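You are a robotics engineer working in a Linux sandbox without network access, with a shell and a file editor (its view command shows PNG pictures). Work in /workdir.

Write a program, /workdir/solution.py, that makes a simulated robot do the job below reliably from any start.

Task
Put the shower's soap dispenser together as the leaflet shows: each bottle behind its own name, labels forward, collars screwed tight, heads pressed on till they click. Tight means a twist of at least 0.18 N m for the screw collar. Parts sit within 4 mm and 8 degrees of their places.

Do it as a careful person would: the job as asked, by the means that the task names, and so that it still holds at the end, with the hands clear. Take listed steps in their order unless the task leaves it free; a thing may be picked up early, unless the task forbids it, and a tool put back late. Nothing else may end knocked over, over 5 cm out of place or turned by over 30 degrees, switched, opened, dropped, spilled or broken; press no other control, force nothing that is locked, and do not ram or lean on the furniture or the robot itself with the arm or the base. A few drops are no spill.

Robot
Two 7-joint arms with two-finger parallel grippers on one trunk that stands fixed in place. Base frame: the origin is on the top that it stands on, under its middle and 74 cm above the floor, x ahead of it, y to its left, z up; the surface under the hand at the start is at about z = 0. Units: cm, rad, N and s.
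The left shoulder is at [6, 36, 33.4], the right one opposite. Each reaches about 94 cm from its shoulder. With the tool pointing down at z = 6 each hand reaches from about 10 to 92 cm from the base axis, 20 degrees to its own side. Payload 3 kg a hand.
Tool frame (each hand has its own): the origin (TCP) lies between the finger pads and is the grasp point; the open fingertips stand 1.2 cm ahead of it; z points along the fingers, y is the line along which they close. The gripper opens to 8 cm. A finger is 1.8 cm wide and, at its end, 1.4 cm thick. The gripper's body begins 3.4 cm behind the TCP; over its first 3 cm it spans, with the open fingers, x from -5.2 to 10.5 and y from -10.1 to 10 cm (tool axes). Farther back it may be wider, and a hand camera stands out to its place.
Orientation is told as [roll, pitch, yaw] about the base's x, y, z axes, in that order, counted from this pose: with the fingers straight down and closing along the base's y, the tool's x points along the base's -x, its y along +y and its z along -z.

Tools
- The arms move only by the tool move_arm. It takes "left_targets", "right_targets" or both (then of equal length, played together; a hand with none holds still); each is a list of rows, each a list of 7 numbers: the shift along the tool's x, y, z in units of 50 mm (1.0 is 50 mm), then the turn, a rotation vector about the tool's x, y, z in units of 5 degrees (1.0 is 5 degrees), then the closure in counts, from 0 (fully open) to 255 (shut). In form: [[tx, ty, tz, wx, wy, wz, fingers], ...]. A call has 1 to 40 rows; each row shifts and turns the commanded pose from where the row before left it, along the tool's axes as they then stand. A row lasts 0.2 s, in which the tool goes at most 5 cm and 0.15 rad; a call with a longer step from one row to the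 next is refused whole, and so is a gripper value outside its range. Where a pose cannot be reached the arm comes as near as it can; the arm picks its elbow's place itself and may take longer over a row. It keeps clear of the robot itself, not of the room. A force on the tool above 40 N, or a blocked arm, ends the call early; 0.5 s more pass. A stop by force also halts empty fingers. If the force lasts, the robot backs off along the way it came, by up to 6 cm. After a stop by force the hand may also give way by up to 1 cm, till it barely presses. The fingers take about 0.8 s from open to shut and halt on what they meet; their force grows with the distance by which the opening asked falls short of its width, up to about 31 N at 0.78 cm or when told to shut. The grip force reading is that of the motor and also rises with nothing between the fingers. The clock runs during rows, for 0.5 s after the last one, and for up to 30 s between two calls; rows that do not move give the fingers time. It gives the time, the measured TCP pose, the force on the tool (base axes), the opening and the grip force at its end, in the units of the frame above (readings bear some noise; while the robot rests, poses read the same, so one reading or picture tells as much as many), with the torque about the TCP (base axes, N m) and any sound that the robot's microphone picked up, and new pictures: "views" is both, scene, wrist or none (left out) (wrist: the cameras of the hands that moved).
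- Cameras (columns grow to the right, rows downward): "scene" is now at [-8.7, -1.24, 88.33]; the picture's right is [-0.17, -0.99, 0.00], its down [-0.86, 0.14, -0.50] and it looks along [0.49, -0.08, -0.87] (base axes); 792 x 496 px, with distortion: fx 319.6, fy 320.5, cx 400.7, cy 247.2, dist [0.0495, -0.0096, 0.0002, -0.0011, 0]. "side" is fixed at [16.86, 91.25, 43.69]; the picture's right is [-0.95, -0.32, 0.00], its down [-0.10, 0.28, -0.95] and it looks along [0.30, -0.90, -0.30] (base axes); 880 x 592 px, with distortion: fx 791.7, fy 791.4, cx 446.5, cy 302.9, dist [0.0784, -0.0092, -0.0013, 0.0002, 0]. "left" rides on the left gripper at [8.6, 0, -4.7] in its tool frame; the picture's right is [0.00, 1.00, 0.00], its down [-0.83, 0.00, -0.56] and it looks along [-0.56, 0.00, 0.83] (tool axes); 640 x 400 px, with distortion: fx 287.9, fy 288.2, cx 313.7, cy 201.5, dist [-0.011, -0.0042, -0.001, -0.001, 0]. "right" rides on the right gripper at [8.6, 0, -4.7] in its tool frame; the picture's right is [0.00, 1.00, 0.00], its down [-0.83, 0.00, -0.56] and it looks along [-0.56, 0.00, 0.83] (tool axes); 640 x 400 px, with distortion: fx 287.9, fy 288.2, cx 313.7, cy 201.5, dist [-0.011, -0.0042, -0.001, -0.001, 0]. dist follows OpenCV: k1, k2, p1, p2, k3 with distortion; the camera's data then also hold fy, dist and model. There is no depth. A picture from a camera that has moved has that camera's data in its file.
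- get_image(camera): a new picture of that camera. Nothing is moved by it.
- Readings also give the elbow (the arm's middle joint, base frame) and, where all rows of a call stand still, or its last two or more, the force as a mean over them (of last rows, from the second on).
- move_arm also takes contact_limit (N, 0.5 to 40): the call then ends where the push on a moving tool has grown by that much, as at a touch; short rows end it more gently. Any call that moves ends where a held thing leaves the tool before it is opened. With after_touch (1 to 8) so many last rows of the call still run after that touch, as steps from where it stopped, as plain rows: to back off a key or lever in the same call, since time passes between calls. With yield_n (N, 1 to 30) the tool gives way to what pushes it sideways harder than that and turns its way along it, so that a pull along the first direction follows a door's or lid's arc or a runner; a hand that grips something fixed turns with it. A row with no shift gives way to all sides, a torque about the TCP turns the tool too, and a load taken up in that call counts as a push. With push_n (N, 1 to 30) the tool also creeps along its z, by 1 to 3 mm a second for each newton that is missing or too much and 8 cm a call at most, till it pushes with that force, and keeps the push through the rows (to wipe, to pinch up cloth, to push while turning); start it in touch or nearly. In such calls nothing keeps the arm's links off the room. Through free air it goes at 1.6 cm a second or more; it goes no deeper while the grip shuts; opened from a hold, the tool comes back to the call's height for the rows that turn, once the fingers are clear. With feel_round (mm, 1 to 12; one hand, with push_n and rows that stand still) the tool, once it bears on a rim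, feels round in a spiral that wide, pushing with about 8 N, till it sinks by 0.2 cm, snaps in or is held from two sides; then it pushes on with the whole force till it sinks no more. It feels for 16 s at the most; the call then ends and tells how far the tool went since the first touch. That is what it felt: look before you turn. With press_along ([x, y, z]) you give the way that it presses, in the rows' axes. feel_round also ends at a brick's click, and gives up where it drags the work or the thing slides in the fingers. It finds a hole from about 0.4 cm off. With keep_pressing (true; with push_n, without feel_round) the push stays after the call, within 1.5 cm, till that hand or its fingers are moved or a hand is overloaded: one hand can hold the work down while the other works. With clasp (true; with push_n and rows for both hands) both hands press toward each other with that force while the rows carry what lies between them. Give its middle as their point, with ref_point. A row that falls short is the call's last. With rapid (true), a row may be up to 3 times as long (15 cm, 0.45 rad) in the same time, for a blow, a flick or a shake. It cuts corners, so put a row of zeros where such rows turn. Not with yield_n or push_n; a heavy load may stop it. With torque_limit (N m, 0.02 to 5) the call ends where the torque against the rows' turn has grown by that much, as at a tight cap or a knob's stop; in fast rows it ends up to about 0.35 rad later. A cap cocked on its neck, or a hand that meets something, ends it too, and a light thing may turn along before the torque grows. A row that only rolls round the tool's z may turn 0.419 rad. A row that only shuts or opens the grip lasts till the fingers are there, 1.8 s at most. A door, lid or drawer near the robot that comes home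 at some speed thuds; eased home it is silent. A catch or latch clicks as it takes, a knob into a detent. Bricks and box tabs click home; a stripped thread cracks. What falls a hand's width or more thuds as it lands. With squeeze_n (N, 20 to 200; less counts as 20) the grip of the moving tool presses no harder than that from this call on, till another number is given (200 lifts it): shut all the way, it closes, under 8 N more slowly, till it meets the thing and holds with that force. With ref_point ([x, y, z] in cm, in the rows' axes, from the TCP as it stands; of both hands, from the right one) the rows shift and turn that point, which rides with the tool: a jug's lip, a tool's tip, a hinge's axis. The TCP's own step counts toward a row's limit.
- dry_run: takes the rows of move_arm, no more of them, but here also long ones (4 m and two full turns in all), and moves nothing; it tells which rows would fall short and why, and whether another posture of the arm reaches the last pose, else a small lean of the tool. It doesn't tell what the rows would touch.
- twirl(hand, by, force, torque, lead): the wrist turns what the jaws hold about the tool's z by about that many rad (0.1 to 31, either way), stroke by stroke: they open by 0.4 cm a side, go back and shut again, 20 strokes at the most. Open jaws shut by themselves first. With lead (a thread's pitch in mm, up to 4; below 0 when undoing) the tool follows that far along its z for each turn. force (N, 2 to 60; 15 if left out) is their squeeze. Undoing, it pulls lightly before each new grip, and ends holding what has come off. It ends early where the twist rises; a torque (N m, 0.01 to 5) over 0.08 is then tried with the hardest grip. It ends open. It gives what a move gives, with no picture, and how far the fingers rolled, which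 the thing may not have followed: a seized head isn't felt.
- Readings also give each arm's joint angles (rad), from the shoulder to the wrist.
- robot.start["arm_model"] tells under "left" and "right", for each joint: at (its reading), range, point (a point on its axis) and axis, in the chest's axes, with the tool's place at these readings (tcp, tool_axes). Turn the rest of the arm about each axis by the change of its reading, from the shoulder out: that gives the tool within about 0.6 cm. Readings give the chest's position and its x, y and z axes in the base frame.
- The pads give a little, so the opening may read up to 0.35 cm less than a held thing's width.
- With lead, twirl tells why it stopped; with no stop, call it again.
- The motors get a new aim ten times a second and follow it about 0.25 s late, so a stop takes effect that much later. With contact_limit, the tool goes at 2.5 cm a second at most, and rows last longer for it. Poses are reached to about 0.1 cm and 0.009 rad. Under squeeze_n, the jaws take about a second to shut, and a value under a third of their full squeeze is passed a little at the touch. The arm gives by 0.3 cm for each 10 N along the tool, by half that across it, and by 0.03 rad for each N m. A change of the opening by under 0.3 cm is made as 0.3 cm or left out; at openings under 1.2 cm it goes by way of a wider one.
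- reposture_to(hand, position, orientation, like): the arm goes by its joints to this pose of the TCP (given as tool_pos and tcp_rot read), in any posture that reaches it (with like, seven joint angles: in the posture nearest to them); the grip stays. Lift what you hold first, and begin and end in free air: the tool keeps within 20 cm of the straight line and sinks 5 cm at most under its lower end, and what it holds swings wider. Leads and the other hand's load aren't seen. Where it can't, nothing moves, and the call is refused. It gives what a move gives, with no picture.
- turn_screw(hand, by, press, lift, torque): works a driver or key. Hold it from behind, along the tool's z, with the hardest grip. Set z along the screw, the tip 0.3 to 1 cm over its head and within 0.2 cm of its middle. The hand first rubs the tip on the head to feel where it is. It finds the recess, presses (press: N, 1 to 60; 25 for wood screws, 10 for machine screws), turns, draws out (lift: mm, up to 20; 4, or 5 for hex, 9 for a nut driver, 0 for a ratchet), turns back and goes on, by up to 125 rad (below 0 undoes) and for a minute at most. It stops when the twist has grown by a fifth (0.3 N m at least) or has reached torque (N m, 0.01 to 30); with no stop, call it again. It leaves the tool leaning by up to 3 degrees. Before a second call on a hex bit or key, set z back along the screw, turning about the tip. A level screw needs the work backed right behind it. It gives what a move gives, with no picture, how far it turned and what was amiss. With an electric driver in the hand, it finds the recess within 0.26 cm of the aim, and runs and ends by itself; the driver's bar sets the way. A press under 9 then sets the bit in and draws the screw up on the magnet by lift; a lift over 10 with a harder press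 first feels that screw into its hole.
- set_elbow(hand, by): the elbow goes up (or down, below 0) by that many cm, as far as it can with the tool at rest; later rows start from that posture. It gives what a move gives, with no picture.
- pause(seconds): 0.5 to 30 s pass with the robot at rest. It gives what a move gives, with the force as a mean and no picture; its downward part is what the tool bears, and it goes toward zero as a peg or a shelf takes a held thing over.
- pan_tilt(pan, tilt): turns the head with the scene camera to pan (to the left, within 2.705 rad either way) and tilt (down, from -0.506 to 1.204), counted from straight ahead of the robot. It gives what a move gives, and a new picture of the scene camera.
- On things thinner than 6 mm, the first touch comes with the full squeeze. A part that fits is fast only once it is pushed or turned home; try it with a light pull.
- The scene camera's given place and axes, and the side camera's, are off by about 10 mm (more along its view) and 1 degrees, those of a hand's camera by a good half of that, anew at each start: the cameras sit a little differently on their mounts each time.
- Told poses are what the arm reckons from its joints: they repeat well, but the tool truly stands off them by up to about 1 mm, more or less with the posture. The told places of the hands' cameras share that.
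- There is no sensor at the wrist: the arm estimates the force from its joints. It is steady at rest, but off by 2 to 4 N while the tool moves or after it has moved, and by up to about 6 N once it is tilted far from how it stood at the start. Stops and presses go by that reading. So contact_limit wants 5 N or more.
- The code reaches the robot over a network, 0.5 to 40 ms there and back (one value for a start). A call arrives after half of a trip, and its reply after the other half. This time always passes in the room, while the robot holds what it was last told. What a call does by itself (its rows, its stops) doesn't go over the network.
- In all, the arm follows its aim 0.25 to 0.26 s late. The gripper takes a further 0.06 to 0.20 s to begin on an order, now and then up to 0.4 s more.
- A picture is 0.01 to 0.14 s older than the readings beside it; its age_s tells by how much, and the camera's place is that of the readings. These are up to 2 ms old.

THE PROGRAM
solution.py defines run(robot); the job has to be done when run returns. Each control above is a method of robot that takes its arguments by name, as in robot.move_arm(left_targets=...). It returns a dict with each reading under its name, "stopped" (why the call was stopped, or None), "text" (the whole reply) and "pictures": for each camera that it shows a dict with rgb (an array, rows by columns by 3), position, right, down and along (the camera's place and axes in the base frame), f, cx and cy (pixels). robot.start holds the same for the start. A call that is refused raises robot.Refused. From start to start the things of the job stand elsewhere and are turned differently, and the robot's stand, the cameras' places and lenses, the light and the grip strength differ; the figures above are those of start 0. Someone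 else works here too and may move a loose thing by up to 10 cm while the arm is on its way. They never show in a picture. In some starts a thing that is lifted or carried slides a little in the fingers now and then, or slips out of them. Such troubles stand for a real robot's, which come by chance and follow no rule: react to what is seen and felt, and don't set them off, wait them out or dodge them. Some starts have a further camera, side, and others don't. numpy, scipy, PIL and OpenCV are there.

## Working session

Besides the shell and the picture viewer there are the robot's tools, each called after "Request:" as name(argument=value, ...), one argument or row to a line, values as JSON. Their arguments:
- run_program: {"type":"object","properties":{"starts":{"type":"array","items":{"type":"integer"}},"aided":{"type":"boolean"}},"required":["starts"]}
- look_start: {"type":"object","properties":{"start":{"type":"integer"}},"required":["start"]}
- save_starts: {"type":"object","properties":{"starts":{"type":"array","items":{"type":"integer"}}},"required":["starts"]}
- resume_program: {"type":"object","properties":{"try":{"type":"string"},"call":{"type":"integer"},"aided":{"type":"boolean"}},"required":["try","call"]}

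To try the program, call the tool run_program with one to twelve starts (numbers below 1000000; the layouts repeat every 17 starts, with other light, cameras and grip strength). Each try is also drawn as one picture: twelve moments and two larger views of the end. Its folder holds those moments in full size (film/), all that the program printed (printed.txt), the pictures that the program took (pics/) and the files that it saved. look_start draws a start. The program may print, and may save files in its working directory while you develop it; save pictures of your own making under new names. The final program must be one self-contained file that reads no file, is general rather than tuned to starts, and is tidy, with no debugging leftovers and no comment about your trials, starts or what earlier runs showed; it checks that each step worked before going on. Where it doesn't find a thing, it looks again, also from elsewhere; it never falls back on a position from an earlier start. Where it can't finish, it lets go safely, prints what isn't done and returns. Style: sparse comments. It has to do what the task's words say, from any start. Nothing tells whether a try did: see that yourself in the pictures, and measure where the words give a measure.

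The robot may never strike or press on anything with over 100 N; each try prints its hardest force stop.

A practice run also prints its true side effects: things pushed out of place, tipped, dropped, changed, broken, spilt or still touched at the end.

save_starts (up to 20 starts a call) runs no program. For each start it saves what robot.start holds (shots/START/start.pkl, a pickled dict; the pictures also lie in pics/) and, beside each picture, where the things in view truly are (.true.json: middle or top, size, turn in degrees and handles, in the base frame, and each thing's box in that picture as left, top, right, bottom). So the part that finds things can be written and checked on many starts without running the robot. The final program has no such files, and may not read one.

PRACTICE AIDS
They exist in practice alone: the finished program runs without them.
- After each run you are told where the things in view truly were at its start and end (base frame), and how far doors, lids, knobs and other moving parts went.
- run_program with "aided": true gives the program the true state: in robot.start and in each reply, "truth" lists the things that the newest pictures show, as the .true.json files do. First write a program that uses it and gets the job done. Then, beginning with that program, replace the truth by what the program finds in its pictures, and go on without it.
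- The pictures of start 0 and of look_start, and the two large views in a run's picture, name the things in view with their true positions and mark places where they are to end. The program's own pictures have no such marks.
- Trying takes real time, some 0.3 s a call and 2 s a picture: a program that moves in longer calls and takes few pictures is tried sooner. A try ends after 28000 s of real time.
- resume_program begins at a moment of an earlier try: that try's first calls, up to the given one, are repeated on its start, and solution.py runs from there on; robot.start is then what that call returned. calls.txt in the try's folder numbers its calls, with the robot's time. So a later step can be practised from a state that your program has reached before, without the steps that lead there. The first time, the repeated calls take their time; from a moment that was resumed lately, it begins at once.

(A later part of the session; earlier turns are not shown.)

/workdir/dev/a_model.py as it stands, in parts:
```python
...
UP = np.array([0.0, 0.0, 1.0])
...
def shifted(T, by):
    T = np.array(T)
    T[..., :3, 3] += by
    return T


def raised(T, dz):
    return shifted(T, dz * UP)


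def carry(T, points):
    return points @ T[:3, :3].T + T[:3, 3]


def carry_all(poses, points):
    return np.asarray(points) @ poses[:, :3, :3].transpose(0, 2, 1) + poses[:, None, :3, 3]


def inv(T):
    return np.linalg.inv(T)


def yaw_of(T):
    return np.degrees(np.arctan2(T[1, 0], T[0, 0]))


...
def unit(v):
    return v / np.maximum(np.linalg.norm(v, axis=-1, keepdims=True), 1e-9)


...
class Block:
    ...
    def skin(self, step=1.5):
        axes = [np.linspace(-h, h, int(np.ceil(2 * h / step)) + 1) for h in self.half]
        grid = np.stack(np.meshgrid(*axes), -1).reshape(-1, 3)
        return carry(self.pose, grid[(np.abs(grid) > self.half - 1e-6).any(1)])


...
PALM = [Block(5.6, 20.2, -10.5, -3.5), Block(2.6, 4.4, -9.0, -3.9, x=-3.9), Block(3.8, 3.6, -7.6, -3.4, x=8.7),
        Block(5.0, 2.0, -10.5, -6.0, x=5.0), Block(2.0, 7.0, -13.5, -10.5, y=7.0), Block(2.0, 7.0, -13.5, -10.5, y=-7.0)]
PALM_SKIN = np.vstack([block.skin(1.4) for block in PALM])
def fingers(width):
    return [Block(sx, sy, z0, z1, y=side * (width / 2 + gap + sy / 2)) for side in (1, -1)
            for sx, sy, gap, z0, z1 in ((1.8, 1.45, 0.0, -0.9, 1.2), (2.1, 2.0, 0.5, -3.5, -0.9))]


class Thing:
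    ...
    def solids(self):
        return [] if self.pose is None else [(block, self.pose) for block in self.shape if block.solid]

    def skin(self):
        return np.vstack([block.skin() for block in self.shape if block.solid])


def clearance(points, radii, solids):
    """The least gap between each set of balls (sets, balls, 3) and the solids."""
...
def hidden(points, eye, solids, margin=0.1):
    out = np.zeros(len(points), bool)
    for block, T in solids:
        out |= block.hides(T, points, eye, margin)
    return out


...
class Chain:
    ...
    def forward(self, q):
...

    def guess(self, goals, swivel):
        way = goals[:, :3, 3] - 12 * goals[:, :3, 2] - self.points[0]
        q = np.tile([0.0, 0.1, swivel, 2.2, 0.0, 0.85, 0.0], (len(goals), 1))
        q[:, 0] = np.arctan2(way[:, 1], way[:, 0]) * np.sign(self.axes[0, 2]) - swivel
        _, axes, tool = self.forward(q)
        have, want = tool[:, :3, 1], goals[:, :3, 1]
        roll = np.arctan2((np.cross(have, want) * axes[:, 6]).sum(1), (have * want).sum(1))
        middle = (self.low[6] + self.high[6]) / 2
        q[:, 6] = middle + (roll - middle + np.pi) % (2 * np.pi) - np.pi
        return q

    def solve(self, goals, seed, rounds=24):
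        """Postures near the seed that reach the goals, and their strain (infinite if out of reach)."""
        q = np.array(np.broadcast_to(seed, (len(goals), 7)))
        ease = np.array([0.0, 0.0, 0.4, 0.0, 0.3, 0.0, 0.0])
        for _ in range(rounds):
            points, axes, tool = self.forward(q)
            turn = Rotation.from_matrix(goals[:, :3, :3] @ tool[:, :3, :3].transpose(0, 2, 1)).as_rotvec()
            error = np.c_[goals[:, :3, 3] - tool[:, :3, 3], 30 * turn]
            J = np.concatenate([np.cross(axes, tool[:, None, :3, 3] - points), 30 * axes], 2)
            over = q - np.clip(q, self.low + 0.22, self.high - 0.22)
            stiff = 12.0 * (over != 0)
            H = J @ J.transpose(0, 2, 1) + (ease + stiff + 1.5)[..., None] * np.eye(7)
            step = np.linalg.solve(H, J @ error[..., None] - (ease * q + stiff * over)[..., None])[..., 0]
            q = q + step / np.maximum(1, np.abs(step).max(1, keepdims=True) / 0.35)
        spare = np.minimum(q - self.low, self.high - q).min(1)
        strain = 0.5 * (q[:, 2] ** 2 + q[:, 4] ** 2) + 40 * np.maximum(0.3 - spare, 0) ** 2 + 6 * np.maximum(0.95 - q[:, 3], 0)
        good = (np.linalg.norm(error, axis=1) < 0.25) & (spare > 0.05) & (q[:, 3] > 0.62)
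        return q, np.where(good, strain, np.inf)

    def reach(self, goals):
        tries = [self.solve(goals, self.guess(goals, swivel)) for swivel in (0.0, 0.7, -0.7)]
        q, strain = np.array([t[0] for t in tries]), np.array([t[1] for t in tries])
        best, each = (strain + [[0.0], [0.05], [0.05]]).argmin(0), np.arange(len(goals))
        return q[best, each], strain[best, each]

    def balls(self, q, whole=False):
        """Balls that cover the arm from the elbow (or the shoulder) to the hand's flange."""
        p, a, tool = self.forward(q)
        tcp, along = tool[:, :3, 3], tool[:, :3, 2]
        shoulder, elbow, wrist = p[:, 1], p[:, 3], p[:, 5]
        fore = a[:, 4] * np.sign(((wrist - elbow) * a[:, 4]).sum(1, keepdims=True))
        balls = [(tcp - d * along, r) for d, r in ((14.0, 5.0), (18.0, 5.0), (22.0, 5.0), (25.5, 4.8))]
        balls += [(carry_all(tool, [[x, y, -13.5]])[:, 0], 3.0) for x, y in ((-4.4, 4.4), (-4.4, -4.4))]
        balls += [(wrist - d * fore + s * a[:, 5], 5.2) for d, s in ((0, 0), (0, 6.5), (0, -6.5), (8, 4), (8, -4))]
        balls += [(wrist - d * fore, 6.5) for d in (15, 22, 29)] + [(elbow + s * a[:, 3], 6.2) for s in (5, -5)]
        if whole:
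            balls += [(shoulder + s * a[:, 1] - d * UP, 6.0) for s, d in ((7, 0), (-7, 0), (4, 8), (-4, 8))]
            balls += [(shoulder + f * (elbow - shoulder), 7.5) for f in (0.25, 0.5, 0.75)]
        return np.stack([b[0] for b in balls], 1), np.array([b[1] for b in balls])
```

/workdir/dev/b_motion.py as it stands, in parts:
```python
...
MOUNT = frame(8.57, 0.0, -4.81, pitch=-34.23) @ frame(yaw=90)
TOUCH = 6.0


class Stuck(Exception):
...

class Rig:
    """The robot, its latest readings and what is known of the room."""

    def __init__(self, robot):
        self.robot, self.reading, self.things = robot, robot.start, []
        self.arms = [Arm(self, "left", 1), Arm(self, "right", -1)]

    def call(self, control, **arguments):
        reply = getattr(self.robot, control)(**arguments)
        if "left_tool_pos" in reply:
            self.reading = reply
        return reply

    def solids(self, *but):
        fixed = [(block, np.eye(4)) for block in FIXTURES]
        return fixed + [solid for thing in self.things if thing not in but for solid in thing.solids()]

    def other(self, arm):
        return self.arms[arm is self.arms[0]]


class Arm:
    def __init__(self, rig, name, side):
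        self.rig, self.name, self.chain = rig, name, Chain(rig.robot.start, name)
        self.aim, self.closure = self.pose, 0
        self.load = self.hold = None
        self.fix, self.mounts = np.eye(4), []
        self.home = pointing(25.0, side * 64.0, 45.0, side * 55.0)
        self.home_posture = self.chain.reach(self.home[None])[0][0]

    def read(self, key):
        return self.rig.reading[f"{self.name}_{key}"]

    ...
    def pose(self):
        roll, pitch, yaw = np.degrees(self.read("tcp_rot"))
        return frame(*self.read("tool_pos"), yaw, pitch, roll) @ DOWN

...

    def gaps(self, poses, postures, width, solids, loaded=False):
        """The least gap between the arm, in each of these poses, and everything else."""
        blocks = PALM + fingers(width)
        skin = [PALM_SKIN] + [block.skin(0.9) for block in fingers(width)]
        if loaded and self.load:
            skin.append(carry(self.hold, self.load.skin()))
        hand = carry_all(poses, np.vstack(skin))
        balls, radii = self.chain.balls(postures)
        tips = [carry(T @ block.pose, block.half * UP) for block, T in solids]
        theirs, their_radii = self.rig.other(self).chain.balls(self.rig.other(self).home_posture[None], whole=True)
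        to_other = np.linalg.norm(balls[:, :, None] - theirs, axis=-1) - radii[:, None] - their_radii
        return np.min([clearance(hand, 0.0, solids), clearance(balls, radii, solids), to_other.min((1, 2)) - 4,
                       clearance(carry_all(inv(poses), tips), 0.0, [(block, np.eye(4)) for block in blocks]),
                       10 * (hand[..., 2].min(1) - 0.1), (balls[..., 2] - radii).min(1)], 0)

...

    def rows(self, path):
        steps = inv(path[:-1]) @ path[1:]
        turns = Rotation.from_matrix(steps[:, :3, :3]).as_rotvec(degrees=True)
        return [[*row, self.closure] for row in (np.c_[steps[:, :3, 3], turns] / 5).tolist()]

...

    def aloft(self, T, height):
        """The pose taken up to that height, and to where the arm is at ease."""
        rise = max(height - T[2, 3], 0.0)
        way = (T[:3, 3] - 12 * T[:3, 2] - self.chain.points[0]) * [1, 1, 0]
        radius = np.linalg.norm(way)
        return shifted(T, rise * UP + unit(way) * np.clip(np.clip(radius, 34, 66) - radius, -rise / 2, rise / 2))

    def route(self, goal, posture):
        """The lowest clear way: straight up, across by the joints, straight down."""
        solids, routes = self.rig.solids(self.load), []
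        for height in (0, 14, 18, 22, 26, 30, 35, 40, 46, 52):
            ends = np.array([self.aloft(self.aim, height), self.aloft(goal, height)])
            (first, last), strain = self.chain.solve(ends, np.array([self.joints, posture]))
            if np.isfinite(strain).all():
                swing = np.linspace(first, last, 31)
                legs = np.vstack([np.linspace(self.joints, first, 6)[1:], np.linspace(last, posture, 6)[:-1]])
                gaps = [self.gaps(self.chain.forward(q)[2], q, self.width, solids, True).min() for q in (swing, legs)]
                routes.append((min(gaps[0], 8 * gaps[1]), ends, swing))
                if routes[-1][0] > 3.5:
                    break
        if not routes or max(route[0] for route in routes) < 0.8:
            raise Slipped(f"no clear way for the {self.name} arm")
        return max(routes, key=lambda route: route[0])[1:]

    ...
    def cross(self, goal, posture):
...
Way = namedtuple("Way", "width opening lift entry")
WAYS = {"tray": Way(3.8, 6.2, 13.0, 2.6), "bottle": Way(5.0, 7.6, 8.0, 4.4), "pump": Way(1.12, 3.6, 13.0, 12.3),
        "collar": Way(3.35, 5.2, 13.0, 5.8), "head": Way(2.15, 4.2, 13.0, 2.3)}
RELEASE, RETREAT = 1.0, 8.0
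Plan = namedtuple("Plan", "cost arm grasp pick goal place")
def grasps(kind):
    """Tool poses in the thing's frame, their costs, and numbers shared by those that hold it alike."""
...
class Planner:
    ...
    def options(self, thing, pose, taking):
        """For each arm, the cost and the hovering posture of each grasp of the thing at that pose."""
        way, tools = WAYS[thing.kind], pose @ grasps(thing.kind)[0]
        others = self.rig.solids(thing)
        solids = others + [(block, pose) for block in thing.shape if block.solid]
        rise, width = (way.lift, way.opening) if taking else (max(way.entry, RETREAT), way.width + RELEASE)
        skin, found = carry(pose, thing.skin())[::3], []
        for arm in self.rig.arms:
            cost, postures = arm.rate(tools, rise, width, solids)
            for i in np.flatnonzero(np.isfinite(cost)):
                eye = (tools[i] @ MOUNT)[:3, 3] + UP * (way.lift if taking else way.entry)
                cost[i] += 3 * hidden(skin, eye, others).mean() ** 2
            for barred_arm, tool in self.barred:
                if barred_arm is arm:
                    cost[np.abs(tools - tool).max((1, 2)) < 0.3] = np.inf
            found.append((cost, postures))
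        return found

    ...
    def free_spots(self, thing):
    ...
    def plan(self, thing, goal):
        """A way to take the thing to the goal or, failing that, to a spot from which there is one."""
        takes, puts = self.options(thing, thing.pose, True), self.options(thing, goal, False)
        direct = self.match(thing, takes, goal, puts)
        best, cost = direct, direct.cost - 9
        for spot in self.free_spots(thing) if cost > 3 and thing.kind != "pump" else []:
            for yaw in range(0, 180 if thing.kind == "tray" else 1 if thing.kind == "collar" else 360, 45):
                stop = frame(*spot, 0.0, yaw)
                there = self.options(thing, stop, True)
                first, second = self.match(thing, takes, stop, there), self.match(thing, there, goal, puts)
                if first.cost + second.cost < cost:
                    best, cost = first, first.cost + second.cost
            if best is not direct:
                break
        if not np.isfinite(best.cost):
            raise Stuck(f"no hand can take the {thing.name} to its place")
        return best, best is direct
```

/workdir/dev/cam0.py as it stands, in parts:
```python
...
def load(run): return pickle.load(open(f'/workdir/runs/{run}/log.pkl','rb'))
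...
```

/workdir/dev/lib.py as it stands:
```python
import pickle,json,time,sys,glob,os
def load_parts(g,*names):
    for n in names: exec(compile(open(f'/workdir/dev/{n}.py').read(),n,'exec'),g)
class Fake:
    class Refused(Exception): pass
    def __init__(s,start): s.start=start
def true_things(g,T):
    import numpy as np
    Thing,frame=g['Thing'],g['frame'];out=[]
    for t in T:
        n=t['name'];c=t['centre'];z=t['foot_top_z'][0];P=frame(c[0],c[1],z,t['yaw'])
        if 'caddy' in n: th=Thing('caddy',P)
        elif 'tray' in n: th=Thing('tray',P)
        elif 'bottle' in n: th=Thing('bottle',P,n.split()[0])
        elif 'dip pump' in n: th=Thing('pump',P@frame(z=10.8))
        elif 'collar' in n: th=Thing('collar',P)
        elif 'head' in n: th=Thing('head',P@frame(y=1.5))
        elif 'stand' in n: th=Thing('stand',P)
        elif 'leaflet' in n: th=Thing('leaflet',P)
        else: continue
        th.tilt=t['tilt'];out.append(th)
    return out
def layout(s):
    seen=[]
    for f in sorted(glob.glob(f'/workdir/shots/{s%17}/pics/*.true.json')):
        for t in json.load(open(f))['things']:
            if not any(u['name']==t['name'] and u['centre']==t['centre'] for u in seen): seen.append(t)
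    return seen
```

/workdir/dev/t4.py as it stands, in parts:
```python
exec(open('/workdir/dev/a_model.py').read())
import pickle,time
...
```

```bash
cd /workdir/dev && cat > t6.py <<'E'
from lib import *
load_parts(globals(),'a_model','b_motion')
def diag(s,kind,xy,arms=(1,)):
    rig=Rig(Fake(pickle.load(open(f'/workdir/shots/{s}/start.pkl','rb'))))
    rig.things=true_things(globals(),layout(s))
    t=min([t for t in rig.things if t.kind==kind],key=lambda t:np.linalg.norm(t.pose[:2,3]-xy))
    print('== start',s,kind,t.pose[:2,3].round(1),round(yaw_of(t.pose)),[(u.name,u.pose[:2,3].round().tolist(),round(yaw_of(u.pose))) for u in rig.things if u is not t and np.linalg.norm(u.pose[:2,3]-xy)<16])
    G,c,k=grasps(kind);T=t.pose@G;way=WAYS[kind]
    named=[(f'fix{i}',[(b,np.eye(4))]) for i,b in enumerate(FIXTURES)]+[(u.name,u.solids()) for u in rig.things]
    for a in arms:
      arm=rig.arms[a];q,st=arm.chain.reach(T);q2,st2=arm.chain.solve(raised(T,way.lift),q)
      for i in range(0,len(T),1 if kind!='collar' else 3):
        lean=np.degrees(np.arcsin(G[i][2,0]))
        if lean<-1: continue
        msg=f'lean {lean:.0f} yaw {yaw_of(T[i]@DOWN):.0f} strain {st[i]:.1f} {st2[i]:.1f} '
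        if np.isfinite(st[i]):
            balls,r=arm.chain.balls(q[i:i+1]);hand=carry_all(T[i:i+1],np.vstack([PALM_SKIN]+[b.skin(.9) for b in fingers(way.opening)]))
            for n,so in named:
                g=clearance(hand,0,so)[0];gb=clearance(balls,r,so)[0]
                if g<.3: msg+=f' hand-{n}:{g:.1f}'
                if gb<.3: msg+=f' ball{np.argmin([clearance(balls[:,j:j+1],r[j],so)[0] for j in range(len(r))])}-{n}:{gb:.1f}'
            print(msg,q[i].round(1))
diag(4,'head',[22.8,-32.3]);diag(6,'collar',[34.9,-36.7]);diag(11,'head',[14.3,-23.7]);diag(2,'head',[34.9,-42.9]);diag(12,'head',[30.3,-5.8]);diag(15,'head',[9.8,-22.8])
E
python t6.py
```

```text
== start 4 head [ 22.8 -32.3] -119 [('tray', [26.0, -17.0], 86), ('collar', [33.0, -32.0], -3), ('head', [28.0, -37.0], -73), ('head', [28.0, -47.0], -93)]
lean 45 yaw -29 strain 0.9 2.1  hand-head:-0.5 [-0.1  0.3  0.1  2.9  0.5  0.7  0. ]
lean 45 yaw -14 strain 0.6 1.4  hand-head:0.0 [-0.   0.3  0.1  2.9  0.3  0.8  0. ]
lean 45 yaw -44 strain 1.4 inf  hand-head:-0.6 [-0.2  0.3  0.1  2.9  0.7  0.7 -0. ]
lean 45 yaw 1 strain 0.4 1.1  hand-tray:0.1 hand-head:0.1 [0.1 0.3 0.  2.8 0.1 0.8 0. ]
lean 45 yaw -59 strain 2.0 inf  hand-collar:0.3 hand-head:-0.8 [-0.2  0.3  0.1  2.9  0.9  0.7 -0.1]
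== start 6 collar [ 34.9 -36.7] 78 [('pump', [45.0, -33.0], -60), ('pump', [48.0, -39.0], -60), ('collar', [32.0, -28.0], 94), ('head', [23.0, -26.0], -87), ('head', [27.0, -30.0], -63), ('collar', [33.0, -45.0], 109), ('head', [28.0, -42.0], -105), ('stand', [48.0, -39.0], -60)]
lean 0 yaw 78 strain 2.5 inf  hand-stand:-0.0 [-0.   0.3 -0.   3.  -0.  -0.1 -1.4]
lean 0 yaw 123 strain 2.5 inf  hand-pump:-0.2 hand-stand:-0.0 [-0.   0.3 -0.   3.  -0.  -0.1 -2.2]
lean 0 yaw 168 strain 2.5 inf  [-0.   0.3 -0.   3.  -0.  -0.1 -3. ]
lean 0 yaw -147 strain 2.2 inf  hand-stand:-0.5 [ 0.   0.3 -0.2  3.  -0.4 -0.1 -3.4]
lean 0 yaw -102 strain 2.5 inf  hand-stand:-0.0 [-0.   0.3 -0.   3.  -0.  -0.1  1.8]
lean 0 yaw -57 strain 2.5 inf  hand-pump:-0.2 hand-stand:-0.0 [-0.   0.3 -0.   3.  -0.  -0.1  1. ]
lean 0 yaw -12 strain 2.5 inf  [-0.   0.3 -0.   3.  -0.  -0.1  0.2]
lean 0 yaw 33 strain 2.5 inf  [-0.   0.3 -0.   3.  -0.  -0.1 -0.6]
lean 15 yaw 78 strain 1.1 inf  hand-pump:-0.2 hand-stand:-0.4 ball5-stand:-1.2 [ 0.2  0.3 -0.3  2.8 -1.1  0.2 -0.3]
lean 15 yaw 123 strain 2.0 inf  hand-stand:-0.5 [-0.3  0.3  0.1  2.8 -2.   0.2 -0.4]
lean 15 yaw -102 strain 1.4 inf  [-0.1  0.3  0.1  2.8  1.6  0.2  0.3]
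lean 15 yaw -57 strain 0.8 1.9  hand-pump:-0.4 hand-stand:-0.4 [-0.2  0.3  0.2  2.9  0.8  0.2  0.3]
lean 15 yaw -12 strain 0.5 1.0  ball4-pump:-1.6 hand-stand:0.2 ball4-stand:-1.6 [-0.1  0.3  0.1  2.8  0.1  0.3  0.1]
lean 15 yaw 33 strain 0.7 1.3  ball5-pump:-0.6 ball5-stand:-1.5 [ 0.2  0.3 -0.2  2.9 -0.4  0.3 -0.2]
lean 30 yaw 78 strain 0.7 1.5  hand-pump:-0.2 hand-stand:-0.5 ball5-stand:0.2 [ 0.4  0.3 -0.3  2.8 -1.1  0.5 -0.2]
lean 30 yaw 123 strain 2.3 inf  hand-stand:-0.4 [ 0.   0.3  0.   2.8 -2.   0.5 -0.1]
lean 30 yaw -102 strain 1.3 inf  [-0.3  0.3  0.1  2.8  1.5  0.5  0.1]
lean 30 yaw -57 strain 0.2 0.4  hand-pump:-0.1 hand-stand:-0.5 [-0.4  0.3  0.2  2.7  0.6  0.6  0.2]
lean 30 yaw -12 strain 0.0 0.0  ball4-pump:-2.3 ball1-pump:-0.6 hand-stand:-0.5 ball4-stand:-2.8 [-0.1  0.3  0.   2.7  0.1  0.7  0.1]
lean 30 yaw 33 strain 0.1 0.0  ball5-pump:-2.2 hand-stand:-0.1 ball0-stand:-2.8 [ 0.2  0.3 -0.1  2.7 -0.3  0.6 -0.2]
lean 45 yaw 78 strain 0.5 0.5  hand-pump:-0.2 hand-head:0.1 hand-stand:-0.4 [ 0.5  0.4 -0.2  2.7 -0.9  0.8 -0.2]
lean 45 yaw 123 strain 2.2 inf  hand-collar:-0.2 hand-stand:-0.4 [ 0.4  0.3 -0.1  2.8 -1.9  0.8  0. ]
lean 45 yaw -147 strain 3.9 inf  hand-head:0.1 hand-head:0.2 [-0.5  0.3  0.2  2.9  2.3  0.8 -0.1]
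lean 45 yaw -102 strain 1.0 2.3  hand-collar:-0.1 [-0.5  0.3  0.2  2.8  1.4  0.7  0.1]
lean 45 yaw -57 strain 0.2 0.1  hand-pump:-0.4 hand-stand:-0.2 [-0.5  0.4  0.2  2.6  0.6  0.9  0.2]
lean 45 yaw -12 strain 0.0 0.0  hand-pump:-0.2 ball0-pump:-0.7 ball1-pump:-4.4 ball2-pump:-1.1 hand-stand:-0.5 ball0-stand:-3.9 [-0.1  0.4  0.   2.5  0.1  1.   0. ]
lean 45 yaw 33 strain 0.1 0.0  hand-pump:-0.0 ball0-pump:-3.0 hand-pump:-0.5 hand-stand:-0.5 ball0-stand:-5.2 [ 0.3  0.4 -0.1  2.5 -0.3  0.9 -0.1]
== start 11 head [ 14.3 -23.7] -115 [('head', [22.0, -24.0], -117)]
lean 45 yaw -10 strain 2.6 inf  hand-tray:0.1 hand-head:-0.4 [ 0.6  0.3  0.   3.   0.9  0.7 -0.1]
lean 45 yaw 5 strain 2.0 inf  hand-tray:0.1 hand-head:-0.4 [ 0.7  0.3  0.   2.9  0.6  0.7 -0.1]
lean 45 yaw 125 strain 2.8 inf  hand-fix8:-0.1 hand-fix11:-0.3 hand-tray:0.1 hand-head:0.3 [ 1.4  0.3 -0.   3.  -0.9  0.7  0.1]
== start 2 head [ 34.9 -42.9] -72 [('pump', [46.0, -40.0], -81), ('pump', [47.0, -46.0], -81), ('pump', [48.0, -52.0], -81), ('collar', [33.0, -32.0], 90), ('head', [24.0, -33.0], -64), ('collar', [39.0, -32.0], 75), ('head', [24.0, -41.0], 91), ('collar', [34.0, -50.0], 81), ('stand', [47.0, -46.0], -81)]
lean 0 yaw 18 strain 1.9 inf  [-0.3  0.3  0.1  3.   0.2 -0.1 -0.7]
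lean 0 yaw -162 strain 1.8 inf  [-0.2  0.3 -0.1  2.9 -0.3 -0.1 -3.4]
lean 0 yaw 33 strain 1.9 inf  [-0.3  0.3  0.1  3.   0.2 -0.1 -1. ]
lean 0 yaw -147 strain 1.6 inf  hand-stand:-0.0 [-0.3  0.3  0.2  2.9  0.6 -0.1  1.9]
lean 0 yaw 3 strain 1.9 inf  [-0.3  0.3  0.1  3.   0.2 -0.1 -0.5]
lean 0 yaw -177 strain 2.0 inf  [-0.2  0.3 -0.   3.  -0.  -0.1 -3.4]
lean 0 yaw 48 strain 1.9 inf  [-0.3  0.3  0.1  3.   0.2 -0.1 -1.3]
lean 0 yaw -132 strain 1.9 inf  [-0.3  0.3  0.1  3.   0.3 -0.1  1.9]
lean 0 yaw -12 strain 1.9 inf  [-0.3  0.3  0.1  3.   0.2 -0.1 -0.2]
lean 0 yaw 168 strain 1.9 inf  [-0.3  0.3  0.1  3.   0.2 -0.1 -3.3]
lean 15 yaw 18 strain 0.4 0.9  ball5-pump:-0.2 ball5-stand:-1.4 [-0.   0.3 -0.2  2.8 -0.3  0.3 -0.2]
lean 15 yaw 33 strain 0.6 1.2  ball5-pump:-0.7 ball5-stand:-1.6 [ 0.1  0.3 -0.3  2.8 -0.5  0.3 -0.3]
lean 15 yaw -147 strain 2.2 inf  [ 0.1  0.3 -0.2  2.8  2.1  0.2  0.5]
lean 15 yaw 3 strain 0.3 0.7  ball4-pump:0.2 ball5-pump:0.2 ball4-stand:-1.3 [-0.1  0.3 -0.1  2.8 -0.1  0.3 -0.1]
lean 15 yaw 48 strain 0.7 1.7  ball5-pump:-1.1 hand-stand:-0.2 ball5-stand:-1.5 [-0.   0.3 -0.3  2.8 -0.8  0.2 -0.3]
lean 15 yaw -132 strain 1.7 inf  [-0.1  0.3 -0.   2.8  1.9  0.2  0.4]
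lean 15 yaw -12 strain 0.3 0.7  ball4-pump:-1.1 ball4-stand:-1.5 [-0.2  0.3 -0.   2.8 -0.   0.3 -0. ]
lean 30 yaw 18 strain 0.1 0.0  ball1-pump:-2.5 ball5-pump:-1.4 ball5-stand:-2.8 [-0.   0.3 -0.1  2.7 -0.3  0.6 -0.2]
lean 30 yaw 33 strain 0.1 0.1  ball5-pump:-3.0 hand-pump:0.1 hand-stand:-0.3 ball5-stand:-2.8 [ 0.1  0.3 -0.2  2.7 -0.5  0.6 -0.2]
lean 30 yaw -147 strain 2.6 inf  [-0.2  0.3 -0.1  2.8  2.2  0.5  0.1]
lean 30 yaw 3 strain 0.0 0.0  ball1-pump:-2.0 ball5-pump:-2.3 ball4-stand:-2.8 [-0.1  0.3 -0.1  2.7 -0.2  0.7 -0.1]
lean 30 yaw 48 strain 0.3 0.4  ball5-pump:-1.5 hand-pump:-0.0 hand-stand:-0.3 ball5-stand:-2.8 [ 0.2  0.3 -0.2  2.7 -0.7  0.5 -0.3]
lean 30 yaw -132 strain 1.9 inf  [-0.3  0.3  0.   2.8  1.9  0.5  0.1]
lean 30 yaw -12 strain 0.0 0.0  ball4-pump:-3.0 ball1-pump:-1.6 hand-stand:-0.3 ball4-stand:-2.8 [-0.2  0.3 -0.   2.6 -0.   0.7 -0. ]
lean 45 yaw 18 strain 0.0 0.0  ball0-pump:-4.2 hand-pump:-0.1 ball5-pump:-0.0 hand-stand:-0.2 ball0-stand:-5.2 [ 0.   0.4 -0.1  2.5 -0.3  1.  -0.1]
lean 45 yaw 33 strain 0.1 0.1  hand-pump:-0.1 ball0-pump:-2.2 hand-pump:-0.4 hand-collar:0.3 hand-stand:-0.2 ball0-stand:-4.8 [ 0.1  0.4 -0.2  2.5 -0.4  0.9 -0.2]
lean 45 yaw -147 strain 2.7 inf  hand-head:0.2 hand-collar:0.3 [-0.6  0.3  0.1  2.9  2.1  0.8 -0. ]
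lean 45 yaw 3 strain 0.0 0.0  ball0-pump:-3.5 ball5-pump:-2.4 hand-collar:0.3 hand-stand:-0.1 ball0-stand:-5.2 [-0.1  0.5 -0.1  2.5 -0.1  1.  -0.1]
lean 45 yaw 48 strain 0.2 0.2  hand-pump:-0.6 ball0-pump:0.3 hand-stand:-0.2 ball5-stand:-3.3 [ 0.2  0.4 -0.2  2.6 -0.6  0.8 -0.2]
lean 45 yaw -132 strain 1.8 inf  hand-head:0.2 hand-collar:0.1 [-0.6  0.3  0.1  2.8  1.8  0.8  0. ]
lean 45 yaw -12 strain 0.0 0.0  hand-pump:-0.6 ball0-pump:-1.1 ball1-pump:-4.8 ball5-pump:-0.6 hand-stand:-0.4 ball0-stand:-5.0 [-0.2  0.5 -0.   2.5 -0.   1.  -0. ]
== start 12 head [30.3 -5.8] -90 [('caddy', [33.0, 8.0], 178), ('collar', [38.0, -8.0], -172), ('collar', [36.0, -14.0], 62), ('head', [28.0, -12.0], -63)]
lean 0 yaw 0 strain 0.0 0.0  [ 0.9  0.4 -0.   2.7 -0.   0.1  0.9]
lean 0 yaw 180 strain 0.0 0.0  [ 0.9  0.4 -0.   2.7 -0.   0.1 -2.2]
lean 0 yaw 15 strain 0.0 0.0  [ 0.9  0.4 -0.   2.7 -0.   0.1  0.6]
lean 0 yaw -165 strain 0.0 0.0  [ 0.9  0.4 -0.   2.7 -0.   0.1 -2.5]
lean 0 yaw -15 strain 0.0 0.0  [ 0.9  0.4 -0.   2.7 -0.   0.1  1.2]
lean 0 yaw 165 strain 0.0 0.0  [ 0.9  0.4 -0.   2.7 -0.   0.1 -2. ]
lean 0 yaw 30 strain 0.0 0.0  [ 0.9  0.4 -0.   2.7 -0.   0.1  0.4]
lean 0 yaw -150 strain 0.0 0.0  [ 0.9  0.4 -0.   2.7 -0.   0.1 -2.8]
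lean 0 yaw -30 strain 0.0 0.0  [ 0.9  0.4 -0.   2.7 -0.   0.1  1.4]
lean 0 yaw 150 strain 0.0 0.0  [ 0.9  0.4 -0.   2.7 -0.   0.1 -1.7]
lean 15 yaw 0 strain 0.1 0.0  [0.6 0.4 0.2 2.6 0.3 0.4 0.5]
lean 15 yaw 180 strain 0.2 3.9  [ 1.6  0.5 -0.5  2.8  0.1 -0.2 -2.1]
lean 15 yaw 15 strain 0.0 0.0  [0.7 0.4 0.1 2.6 0.2 0.4 0.4]
lean 15 yaw -165 strain 0.2 4.2  [ 1.4  0.5 -0.4  2.8  0.1 -0.3 -2.4]
lean 15 yaw -15 strain 0.1 0.1  [0.5 0.4 0.3 2.6 0.4 0.3 0.7]
lean 15 yaw 165 strain 0.2 0.3  [ 1.6  0.5 -0.6  2.7 -0.1 -0.1 -1.7]
lean 15 yaw 30 strain 0.0 0.0  [0.8 0.4 0.1 2.6 0.1 0.5 0.2]
lean 15 yaw -150 strain 0.2 inf  [ 1.2  0.4 -0.2  2.8  0.1 -0.3 -2.8]
lean 15 yaw -30 strain 0.2 0.1  [0.4 0.4 0.4 2.7 0.4 0.2 0.9]
lean 15 yaw 150 strain 0.2 0.2  [ 1.6  0.4 -0.6  2.7 -0.3  0.1 -1.3]
lean 30 yaw 0 strain 0.1 0.1  hand-caddy:-0.3 [0.6 0.4 0.2 2.5 0.4 0.7 0.4]
lean 30 yaw 180 strain 0.5 3.7  ball13-fix2:-1.5 hand-caddy:-0.3 [ 2.   0.7 -0.8  2.8  0.2 -0.3 -1.9]
lean 30 yaw 15 strain 0.1 0.0  hand-caddy:-0.3 [0.7 0.5 0.1 2.4 0.3 0.8 0.3]
lean 30 yaw -165 strain 2.5 1.4  hand-caddy:-0.3 [ 0.7  0.4  0.1  2.6 -2.2  0.4 -0.4]
lean 30 yaw -15 strain 0.2 0.2  hand-caddy:-0.3 [0.5 0.4 0.3 2.5 0.6 0.6 0.5]
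lean 30 yaw 165 strain 0.4 inf  ball13-fix2:-2.6 hand-caddy:-0.3 [ 2.1  0.7 -0.9  2.8  0.  -0.1 -1.5]
lean 30 yaw 30 strain 0.0 0.0  hand-caddy:-0.3 [0.8 0.5 0.1 2.4 0.2 0.8 0.2]
lean 30 yaw -150 strain 3.1 1.9  [ 0.4  0.4  0.4  2.6 -2.5  0.4 -0.5]
lean 30 yaw -30 strain 0.4 0.2  hand-caddy:0.1 [0.4 0.4 0.4 2.5 0.8 0.5 0.5]
lean 30 yaw 150 strain 0.4 3.3  ball13-fix2:-0.7 hand-caddy:-0.3 [ 2.1  0.6 -0.9  2.7 -0.2  0.1 -1.1]
lean 45 yaw 0 strain 0.1 0.1  hand-caddy:-1.4 ball3-pump:-0.1 hand-collar:-0.5 hand-collar:0.3 [0.5 0.5 0.2 2.3 0.5 1.  0.3]
lean 45 yaw 180 strain 1.9 1.5  hand-caddy:-1.4 hand-head:0.2 [ 1.2  0.4 -0.1  2.6 -1.9  0.7 -0.2]
lean 45 yaw 15 strain 0.1 0.1  hand-caddy:-1.4 hand-collar:-0.2 hand-collar:0.3 [0.6 0.6 0.1 2.2 0.3 1.1 0.2]
lean 45 yaw -165 strain 2.6 2.2  hand-caddy:-1.3 hand-head:0.1 [ 1.   0.4 -0.   2.7 -2.3  0.7 -0.1]
lean 45 yaw -15 strain 0.2 0.2  hand-caddy:-1.4 hand-collar:-0.4 [0.4 0.5 0.3 2.4 0.6 0.9 0.4]
lean 45 yaw 165 strain 1.3 0.9  hand-caddy:-1.4 [ 1.3  0.4 -0.2  2.6 -1.6  0.7 -0.2]
lean 45 yaw 30 strain 0.0 0.0  hand-caddy:-1.4 hand-collar:0.3 [0.7 0.6 0.1 2.2 0.2 1.1 0.1]
lean 45 yaw -150 strain 3.7 3.0  hand-head:0.1 [ 0.9  0.4  0.1  2.7 -2.6  0.7 -0.1]
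lean 45 yaw -30 strain 0.4 0.3  hand-caddy:-0.2 hand-collar:-0.7 [0.3 0.5 0.3 2.5 0.8 0.8 0.4]
lean 45 yaw 150 strain 0.7 0.6  hand-caddy:-1.4 [ 1.9  0.6 -0.7  2.6 -1.   0.5 -0.4]
== start 15 head [  9.8 -22.8] -119 [('head', [6.0, -11.0], -86)]
lean 45 yaw 136 strain 2.8 inf  hand-fix8:0.2 hand-fix10:-0.3 hand-fix11:-1.7 [ 1.5  0.3  0.1  3.  -0.9  0.7  0.1]
lean 45 yaw 121 strain 2.3 inf  ball3-fix2:-0.5 [ 1.6  0.3 -0.   3.  -0.6  0.7  0.1]
```

```bash
cd /workdir && python - <<'E'
s=open('dev/a_model.py').read()
a=s.index("    def guess(self"); b=s.index("    def solve(self")
s=s[:a]+'''    def guess(self, goals, swivel=0.0, wrist=0.0):
        way = goals[:, :3, 3] - 12 * goals[:, :3, 2] - self.points[0]
        q = np.tile([0.0, 0.2, swivel, 2.7 if wrist else 2.2, wrist, 0.3 if wrist else 0.85, 0.0], (len(goals), 1))
        q[:, 0] = np.arctan2(way[:, 1], way[:, 0]) * np.sign(self.axes[0, 2]) - swivel
        _, axes, tool = self.forward(q)
        have, want = tool[:, :3, 1], goals[:, :3, 1]
        roll = np.arctan2((np.cross(have, want) * axes[:, 6]).sum(1), (have * want).sum(1))
        middle = (self.low[6] + self.high[6]) / 2
        q[:, 6] = middle + (roll - middle + np.pi) % (2 * np.pi) - np.pi
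        return q

'''+s[b:]
a=s.index("    def reach(self"); b=s.index("    def balls(self")
s=s[:a]+s[b:]
open('dev/a_model.py','w').write(s)

s=open('dev/b_motion.py').read()
a=s.index("    def gaps(self"); b=s.index("    def rows(self")
s=s[:a]+'''    def hand_gaps(self, poses, width, solids, loaded=False):
        blocks = PALM + fingers(width)
        skin = [PALM_SKIN] + [block.skin(0.9) for block in fingers(width)]
        if loaded and self.load:
            skin.append(carry(self.hold, self.load.skin()))
        hand = carry_all(poses, np.vstack(skin))
        tips = carry_all(inv(poses), [carry(T @ block.pose, block.half * UP) for block, T in solids])
        return np.min([clearance(hand, 0.0, solids), 10 * (hand[..., 2].min(1) - 0.1),
                       clearance(tips, 0.0, [(block, np.eye(4)) for block in blocks])], 0)

    def arm_gaps(self, postures, solids, other_posture):
        balls, radii = self.chain.balls(postures)
        theirs, their_radii = self.rig.other(self).chain.balls(other_posture[None], whole=True)
        to_other = np.linalg.norm(balls[:, :, None] - theirs, axis=-1) - radii[:, None] - their_radii
        return np.min([clearance(balls, radii, solids), to_other.min((1, 2)) - 4, (balls[..., 2] - radii).min(1)], 0)

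    def aloft(self, T, height):
        """Poses taken up to that height, and toward where the arm is at ease."""
        rise = np.maximum(height - T[..., 2, 3:], 0.0)
        way = (T[..., :3, 3] - 12 * T[..., :3, 2] - self.chain.points[0]) * [1, 1, 0]
        radius = np.linalg.norm(way, axis=-1, keepdims=True)
        return shifted(T, rise * UP + unit(way) * np.clip(np.clip(radius, 36, 66) - radius, -rise / 2, rise / 2))

    def rate(self, poses, width, solids, rise=0.0, height=0.0, least=0.2):
        """The cost of each pose, reached from a height and straight down at last, and the posture to start in."""
        near = raised(poses, rise)
        top, parked = self.aloft(near, height), self.rig.other(self).home_posture
        path = [raised(poses, z) for z in np.linspace(0, rise, int(np.ceil(rise / 3.5)) + 1)]
        path += [near + f * (top - near) for f in (0.3, 0.65, 1.0) if (top != near).any()]
        room = np.where(np.linalg.norm(poses[:, :3, 3] - self.chain.points[1], axis=1) < 97, least + 3.0, 0.0)
        for stage in path:
            ok = room > least
            if ok.any():
                room[ok] = np.minimum(room[ok], self.hand_gaps(stage[ok], width, solids))
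        costs, postures = np.full(len(poses), np.inf), np.zeros((len(poses), 7))
        for seed in SEEDS:
            left = np.flatnonzero((room > least) & (costs > 0.8))
            if len(left):
                q, cost, gap = self.chain.guess(poses[left], *seed), 0.0, least + 3.0
                for stage, rounds in ((poses, 22), (near, 8), (top, 8)):
                    q, strain = self.chain.solve(stage[left], q, rounds)
                    cost, gap = cost + strain / 2, np.minimum(gap, self.arm_gaps(q, solids, parked))
                cost = cost + crowding(gap - least)
                better = cost < costs[left] - 0.05
                costs[left[better]], postures[left[better]] = cost[better], q[better]
        return costs + crowding(room - least), postures

'''+s[b:]
a=s.index("    def aloft(self, T, height):\n        \"\"\"The pose taken"); b=s.index("    def route(self")
s=s[:a]+s[b:]
s=s.replace("self.home_posture = self.chain.reach(self.home[None])[0][0]","self.home_posture = self.chain.solve(self.home[None], self.chain.guess(self.home[None]))[0][0]")
s=s.replace('''TOUCH = 6.0
''','''TOUCH = 6.0
SEEDS = [(0.0, 0.0), (0.7, 0.0), (-0.7, 0.0), (0.0, 1.3), (0.0, -1.3), (0.0, 2.4), (0.0, -2.4)]
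''')
s=s.replace('''class Rig:''','''def crowding(gap):
    return np.where(gap > 0, 1 / (np.abs(gap) + 0.3) - 0.3, np.inf)


class Rig:''')
s=s.replace('''        solids, routes = self.rig.solids(self.load), []
''','''        solids, other, routes = self.rig.solids(self.load), self.rig.other(self).joints, []
''')
s=s.replace('''                gaps = [self.gaps(self.chain.forward(q)[2], q, self.width, solids, True).min() for q in (swing, legs)]
''','''                gaps = [min(self.hand_gaps(self.chain.forward(q)[2], self.width, solids, True).min(),
                            self.arm_gaps(q, solids, other).min()) for q in (swing, legs)]
''')
s=s.replace('''WAYS = {"tray": Way(3.8, 6.2, 13.0, 2.6), "bottle": Way(5.0, 7.6, 8.0, 4.4), "pump": Way(1.12, 3.6, 13.0, 12.3),
        "collar": Way(3.35, 5.2, 13.0, 5.8), "head": Way(2.15, 4.2, 13.0, 2.3)}
RELEASE, RETREAT = 1.0, 8.0''','''WAYS = {"tray": Way(3.8, 6.2, 4.0, 2.6), "bottle": Way(5.0, 7.6, 7.0, 4.4), "pump": Way(1.12, 3.6, 13.0, 12.3),
        "collar": Way(3.35, 5.2, 3.5, 5.8), "head": Way(2.15, 4.2, 3.5, 2.3)}
RELEASE, RETREAT, HOVER = 1.0, 6.0, 15.0''')
s=s.replace('''            cost, postures = arm.rate(tools, rise, width, solids)
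            for i in np.flatnonzero(np.isfinite(cost)):
                eye = (tools[i] @ MOUNT)[:3, 3] + UP * (way.lift if taking else way.entry)
                cost[i] += 3 * hidden(skin, eye, others).mean() ** 2''','''            cost, postures = arm.rate(tools, width, solids, rise, HOVER)
            eyes = arm.aloft(raised(tools, way.lift), HOVER) if taking else raised(tools, way.entry)
            for i in np.flatnonzero(np.isfinite(cost)):
                cost[i] += 3 * hidden(skin, (eyes[i] @ MOUNT)[:3, 3], others).mean() ** 2''')
s=s.replace('''        best, cost = direct, direct.cost - 9
        for spot in self.free_spots(thing) if cost > 3 and''','''        best, cost = direct, direct.cost - 4
        for spot in self.free_spots(thing) if cost > 8 and''')
open('dev/b_motion.py','w').write(s)
E
cd dev && (python t5.py 2 4 5 6 > /tmp/o1 2>&1 & python t5.py 11 12 14 15 > /tmp/o2 2>&1; wait; cat /tmp/o1 /tmp/o2)
```

```text
[[ 0.    -0.827 -0.563  8.57 ]
 [ 1.     0.     0.     0.   ]
 [ 0.    -0.563  0.827 -4.81 ]
 [ 0.     0.     0.     1.   ]]
== start 2 16 caddy [ 46.  -17.8] 177
tray:l0/4.4  green :r0/2.7  orange:r0/2.7  blue b:r15/3.3  pump:r0/2.7  pump:r0/2.8  pump:r0/3.1  collar:r-15/4.9  collar:r0/3.8  collar:r15/4.5  head:r45/10.4  head:r45/9.4  head:r0/6.2 30 s
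== start 4 16 caddy [ 39.5 -15. ] -90
tray:l0/3.6  green :l0/2.7  orange:r0/2.6  blue b:r0/2.5  pump:r0/2.7  pump:r0/2.8  pump:r0/2.8  collar:l0/4.3  collar:r0/3.9  collar:r0/3.7  !!STUCK head [ 22.8 -32.3]  head:r30/5.8  head:r30/4.8 58 s
== start 5 16 caddy [ 44.9 -17. ] -176
tray:l0/4.3  green :r0/2.6  orange:r0/2.4  blue b:r15/3.3  pump:r0/2.9  pump:r0/2.8  pump:r0/3.2  collar:l0/2.6  collar:r-15/9.3  collar:r15/7.5  head:l15/4.6  !!STUCK head [ 22.4 -27.2]  head:r30/7.3 57 s
== start 6 16 caddy [47.1 -8.7] -91
tray:l0/3.5  green :l0/2.7  orange:r0/2.4  blue b:r0/2.6  pump:r0/2.9  pump:r0/2.8  pump:r0/2.8  collar:l0/3.1  collar:r-15/7.2  collar:r15/3.8  head:l30/6.5  head:l30/5.4  head:r30/5.2 30 s
[[ 0.    -0.827 -0.563  8.57 ]
 [ 1.     0.     0.     0.   ]
 [ 0.    -0.563  0.827 -4.81 ]
 [ 0.     0.     0.     1.   ]]
== start 11 16 caddy [ 58.9 -14.2] 179
tray:l0/3.8  green :r0/2.6  orange:r0/2.6  blue b:r0/2.6  pump:r0/2.9  pump:r0/2.8  pump:r0/2.8  collar:l-15/3.2  collar:l0/3.1  collar:r-15/5.7  head:r45/9.0  head:l45/10.1 STAGE[34.  0.]  head:r0/2.2  head:r45/8.9 37 s
== start 12 16 caddy [33.4  7.7] 178
tray:l0/6.6  green :l0/2.4  orange:r45/8.1 STAGE[ 37. -42.]  orange:r15/3.7  blue b:r15/3.7  pump:r0/2.7  pump:r0/2.8  pump:r0/2.8  collar:r0/2.5  collar:l0/2.4  collar:r0/2.5  !!STUCK head [30.3 -5.8]  head:l0/2.4  head:l0/2.9 66 s
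== start 14 16 caddy [41.4  2.1] -80
tray:l0/3.5  green :l0/2.4  orange:r0/2.8  blue b:l0/2.9  pump:r0/2.9  pump:r0/2.9  pump:r0/2.8  collar:l0/2.4  collar:l0/2.9  collar:l30/5.4  head:l15/3.1  head:l15/3.0  head:l30/9.9 27 s
== start 15 16 caddy [30.6 11.7] 110
tray:r0/5.9  green :l45/13.4  orange:r30/8.9  blue b:r0/3.0  pump:r0/2.7  pump:r0/2.9  pump:r0/3.0  collar:l0/2.7  collar:l-15/4.1  collar:l-15/6.0  head:r0/3.1  head:r-15/10.0  !!STUCK head [  9.8 -22.8] 77 s
```

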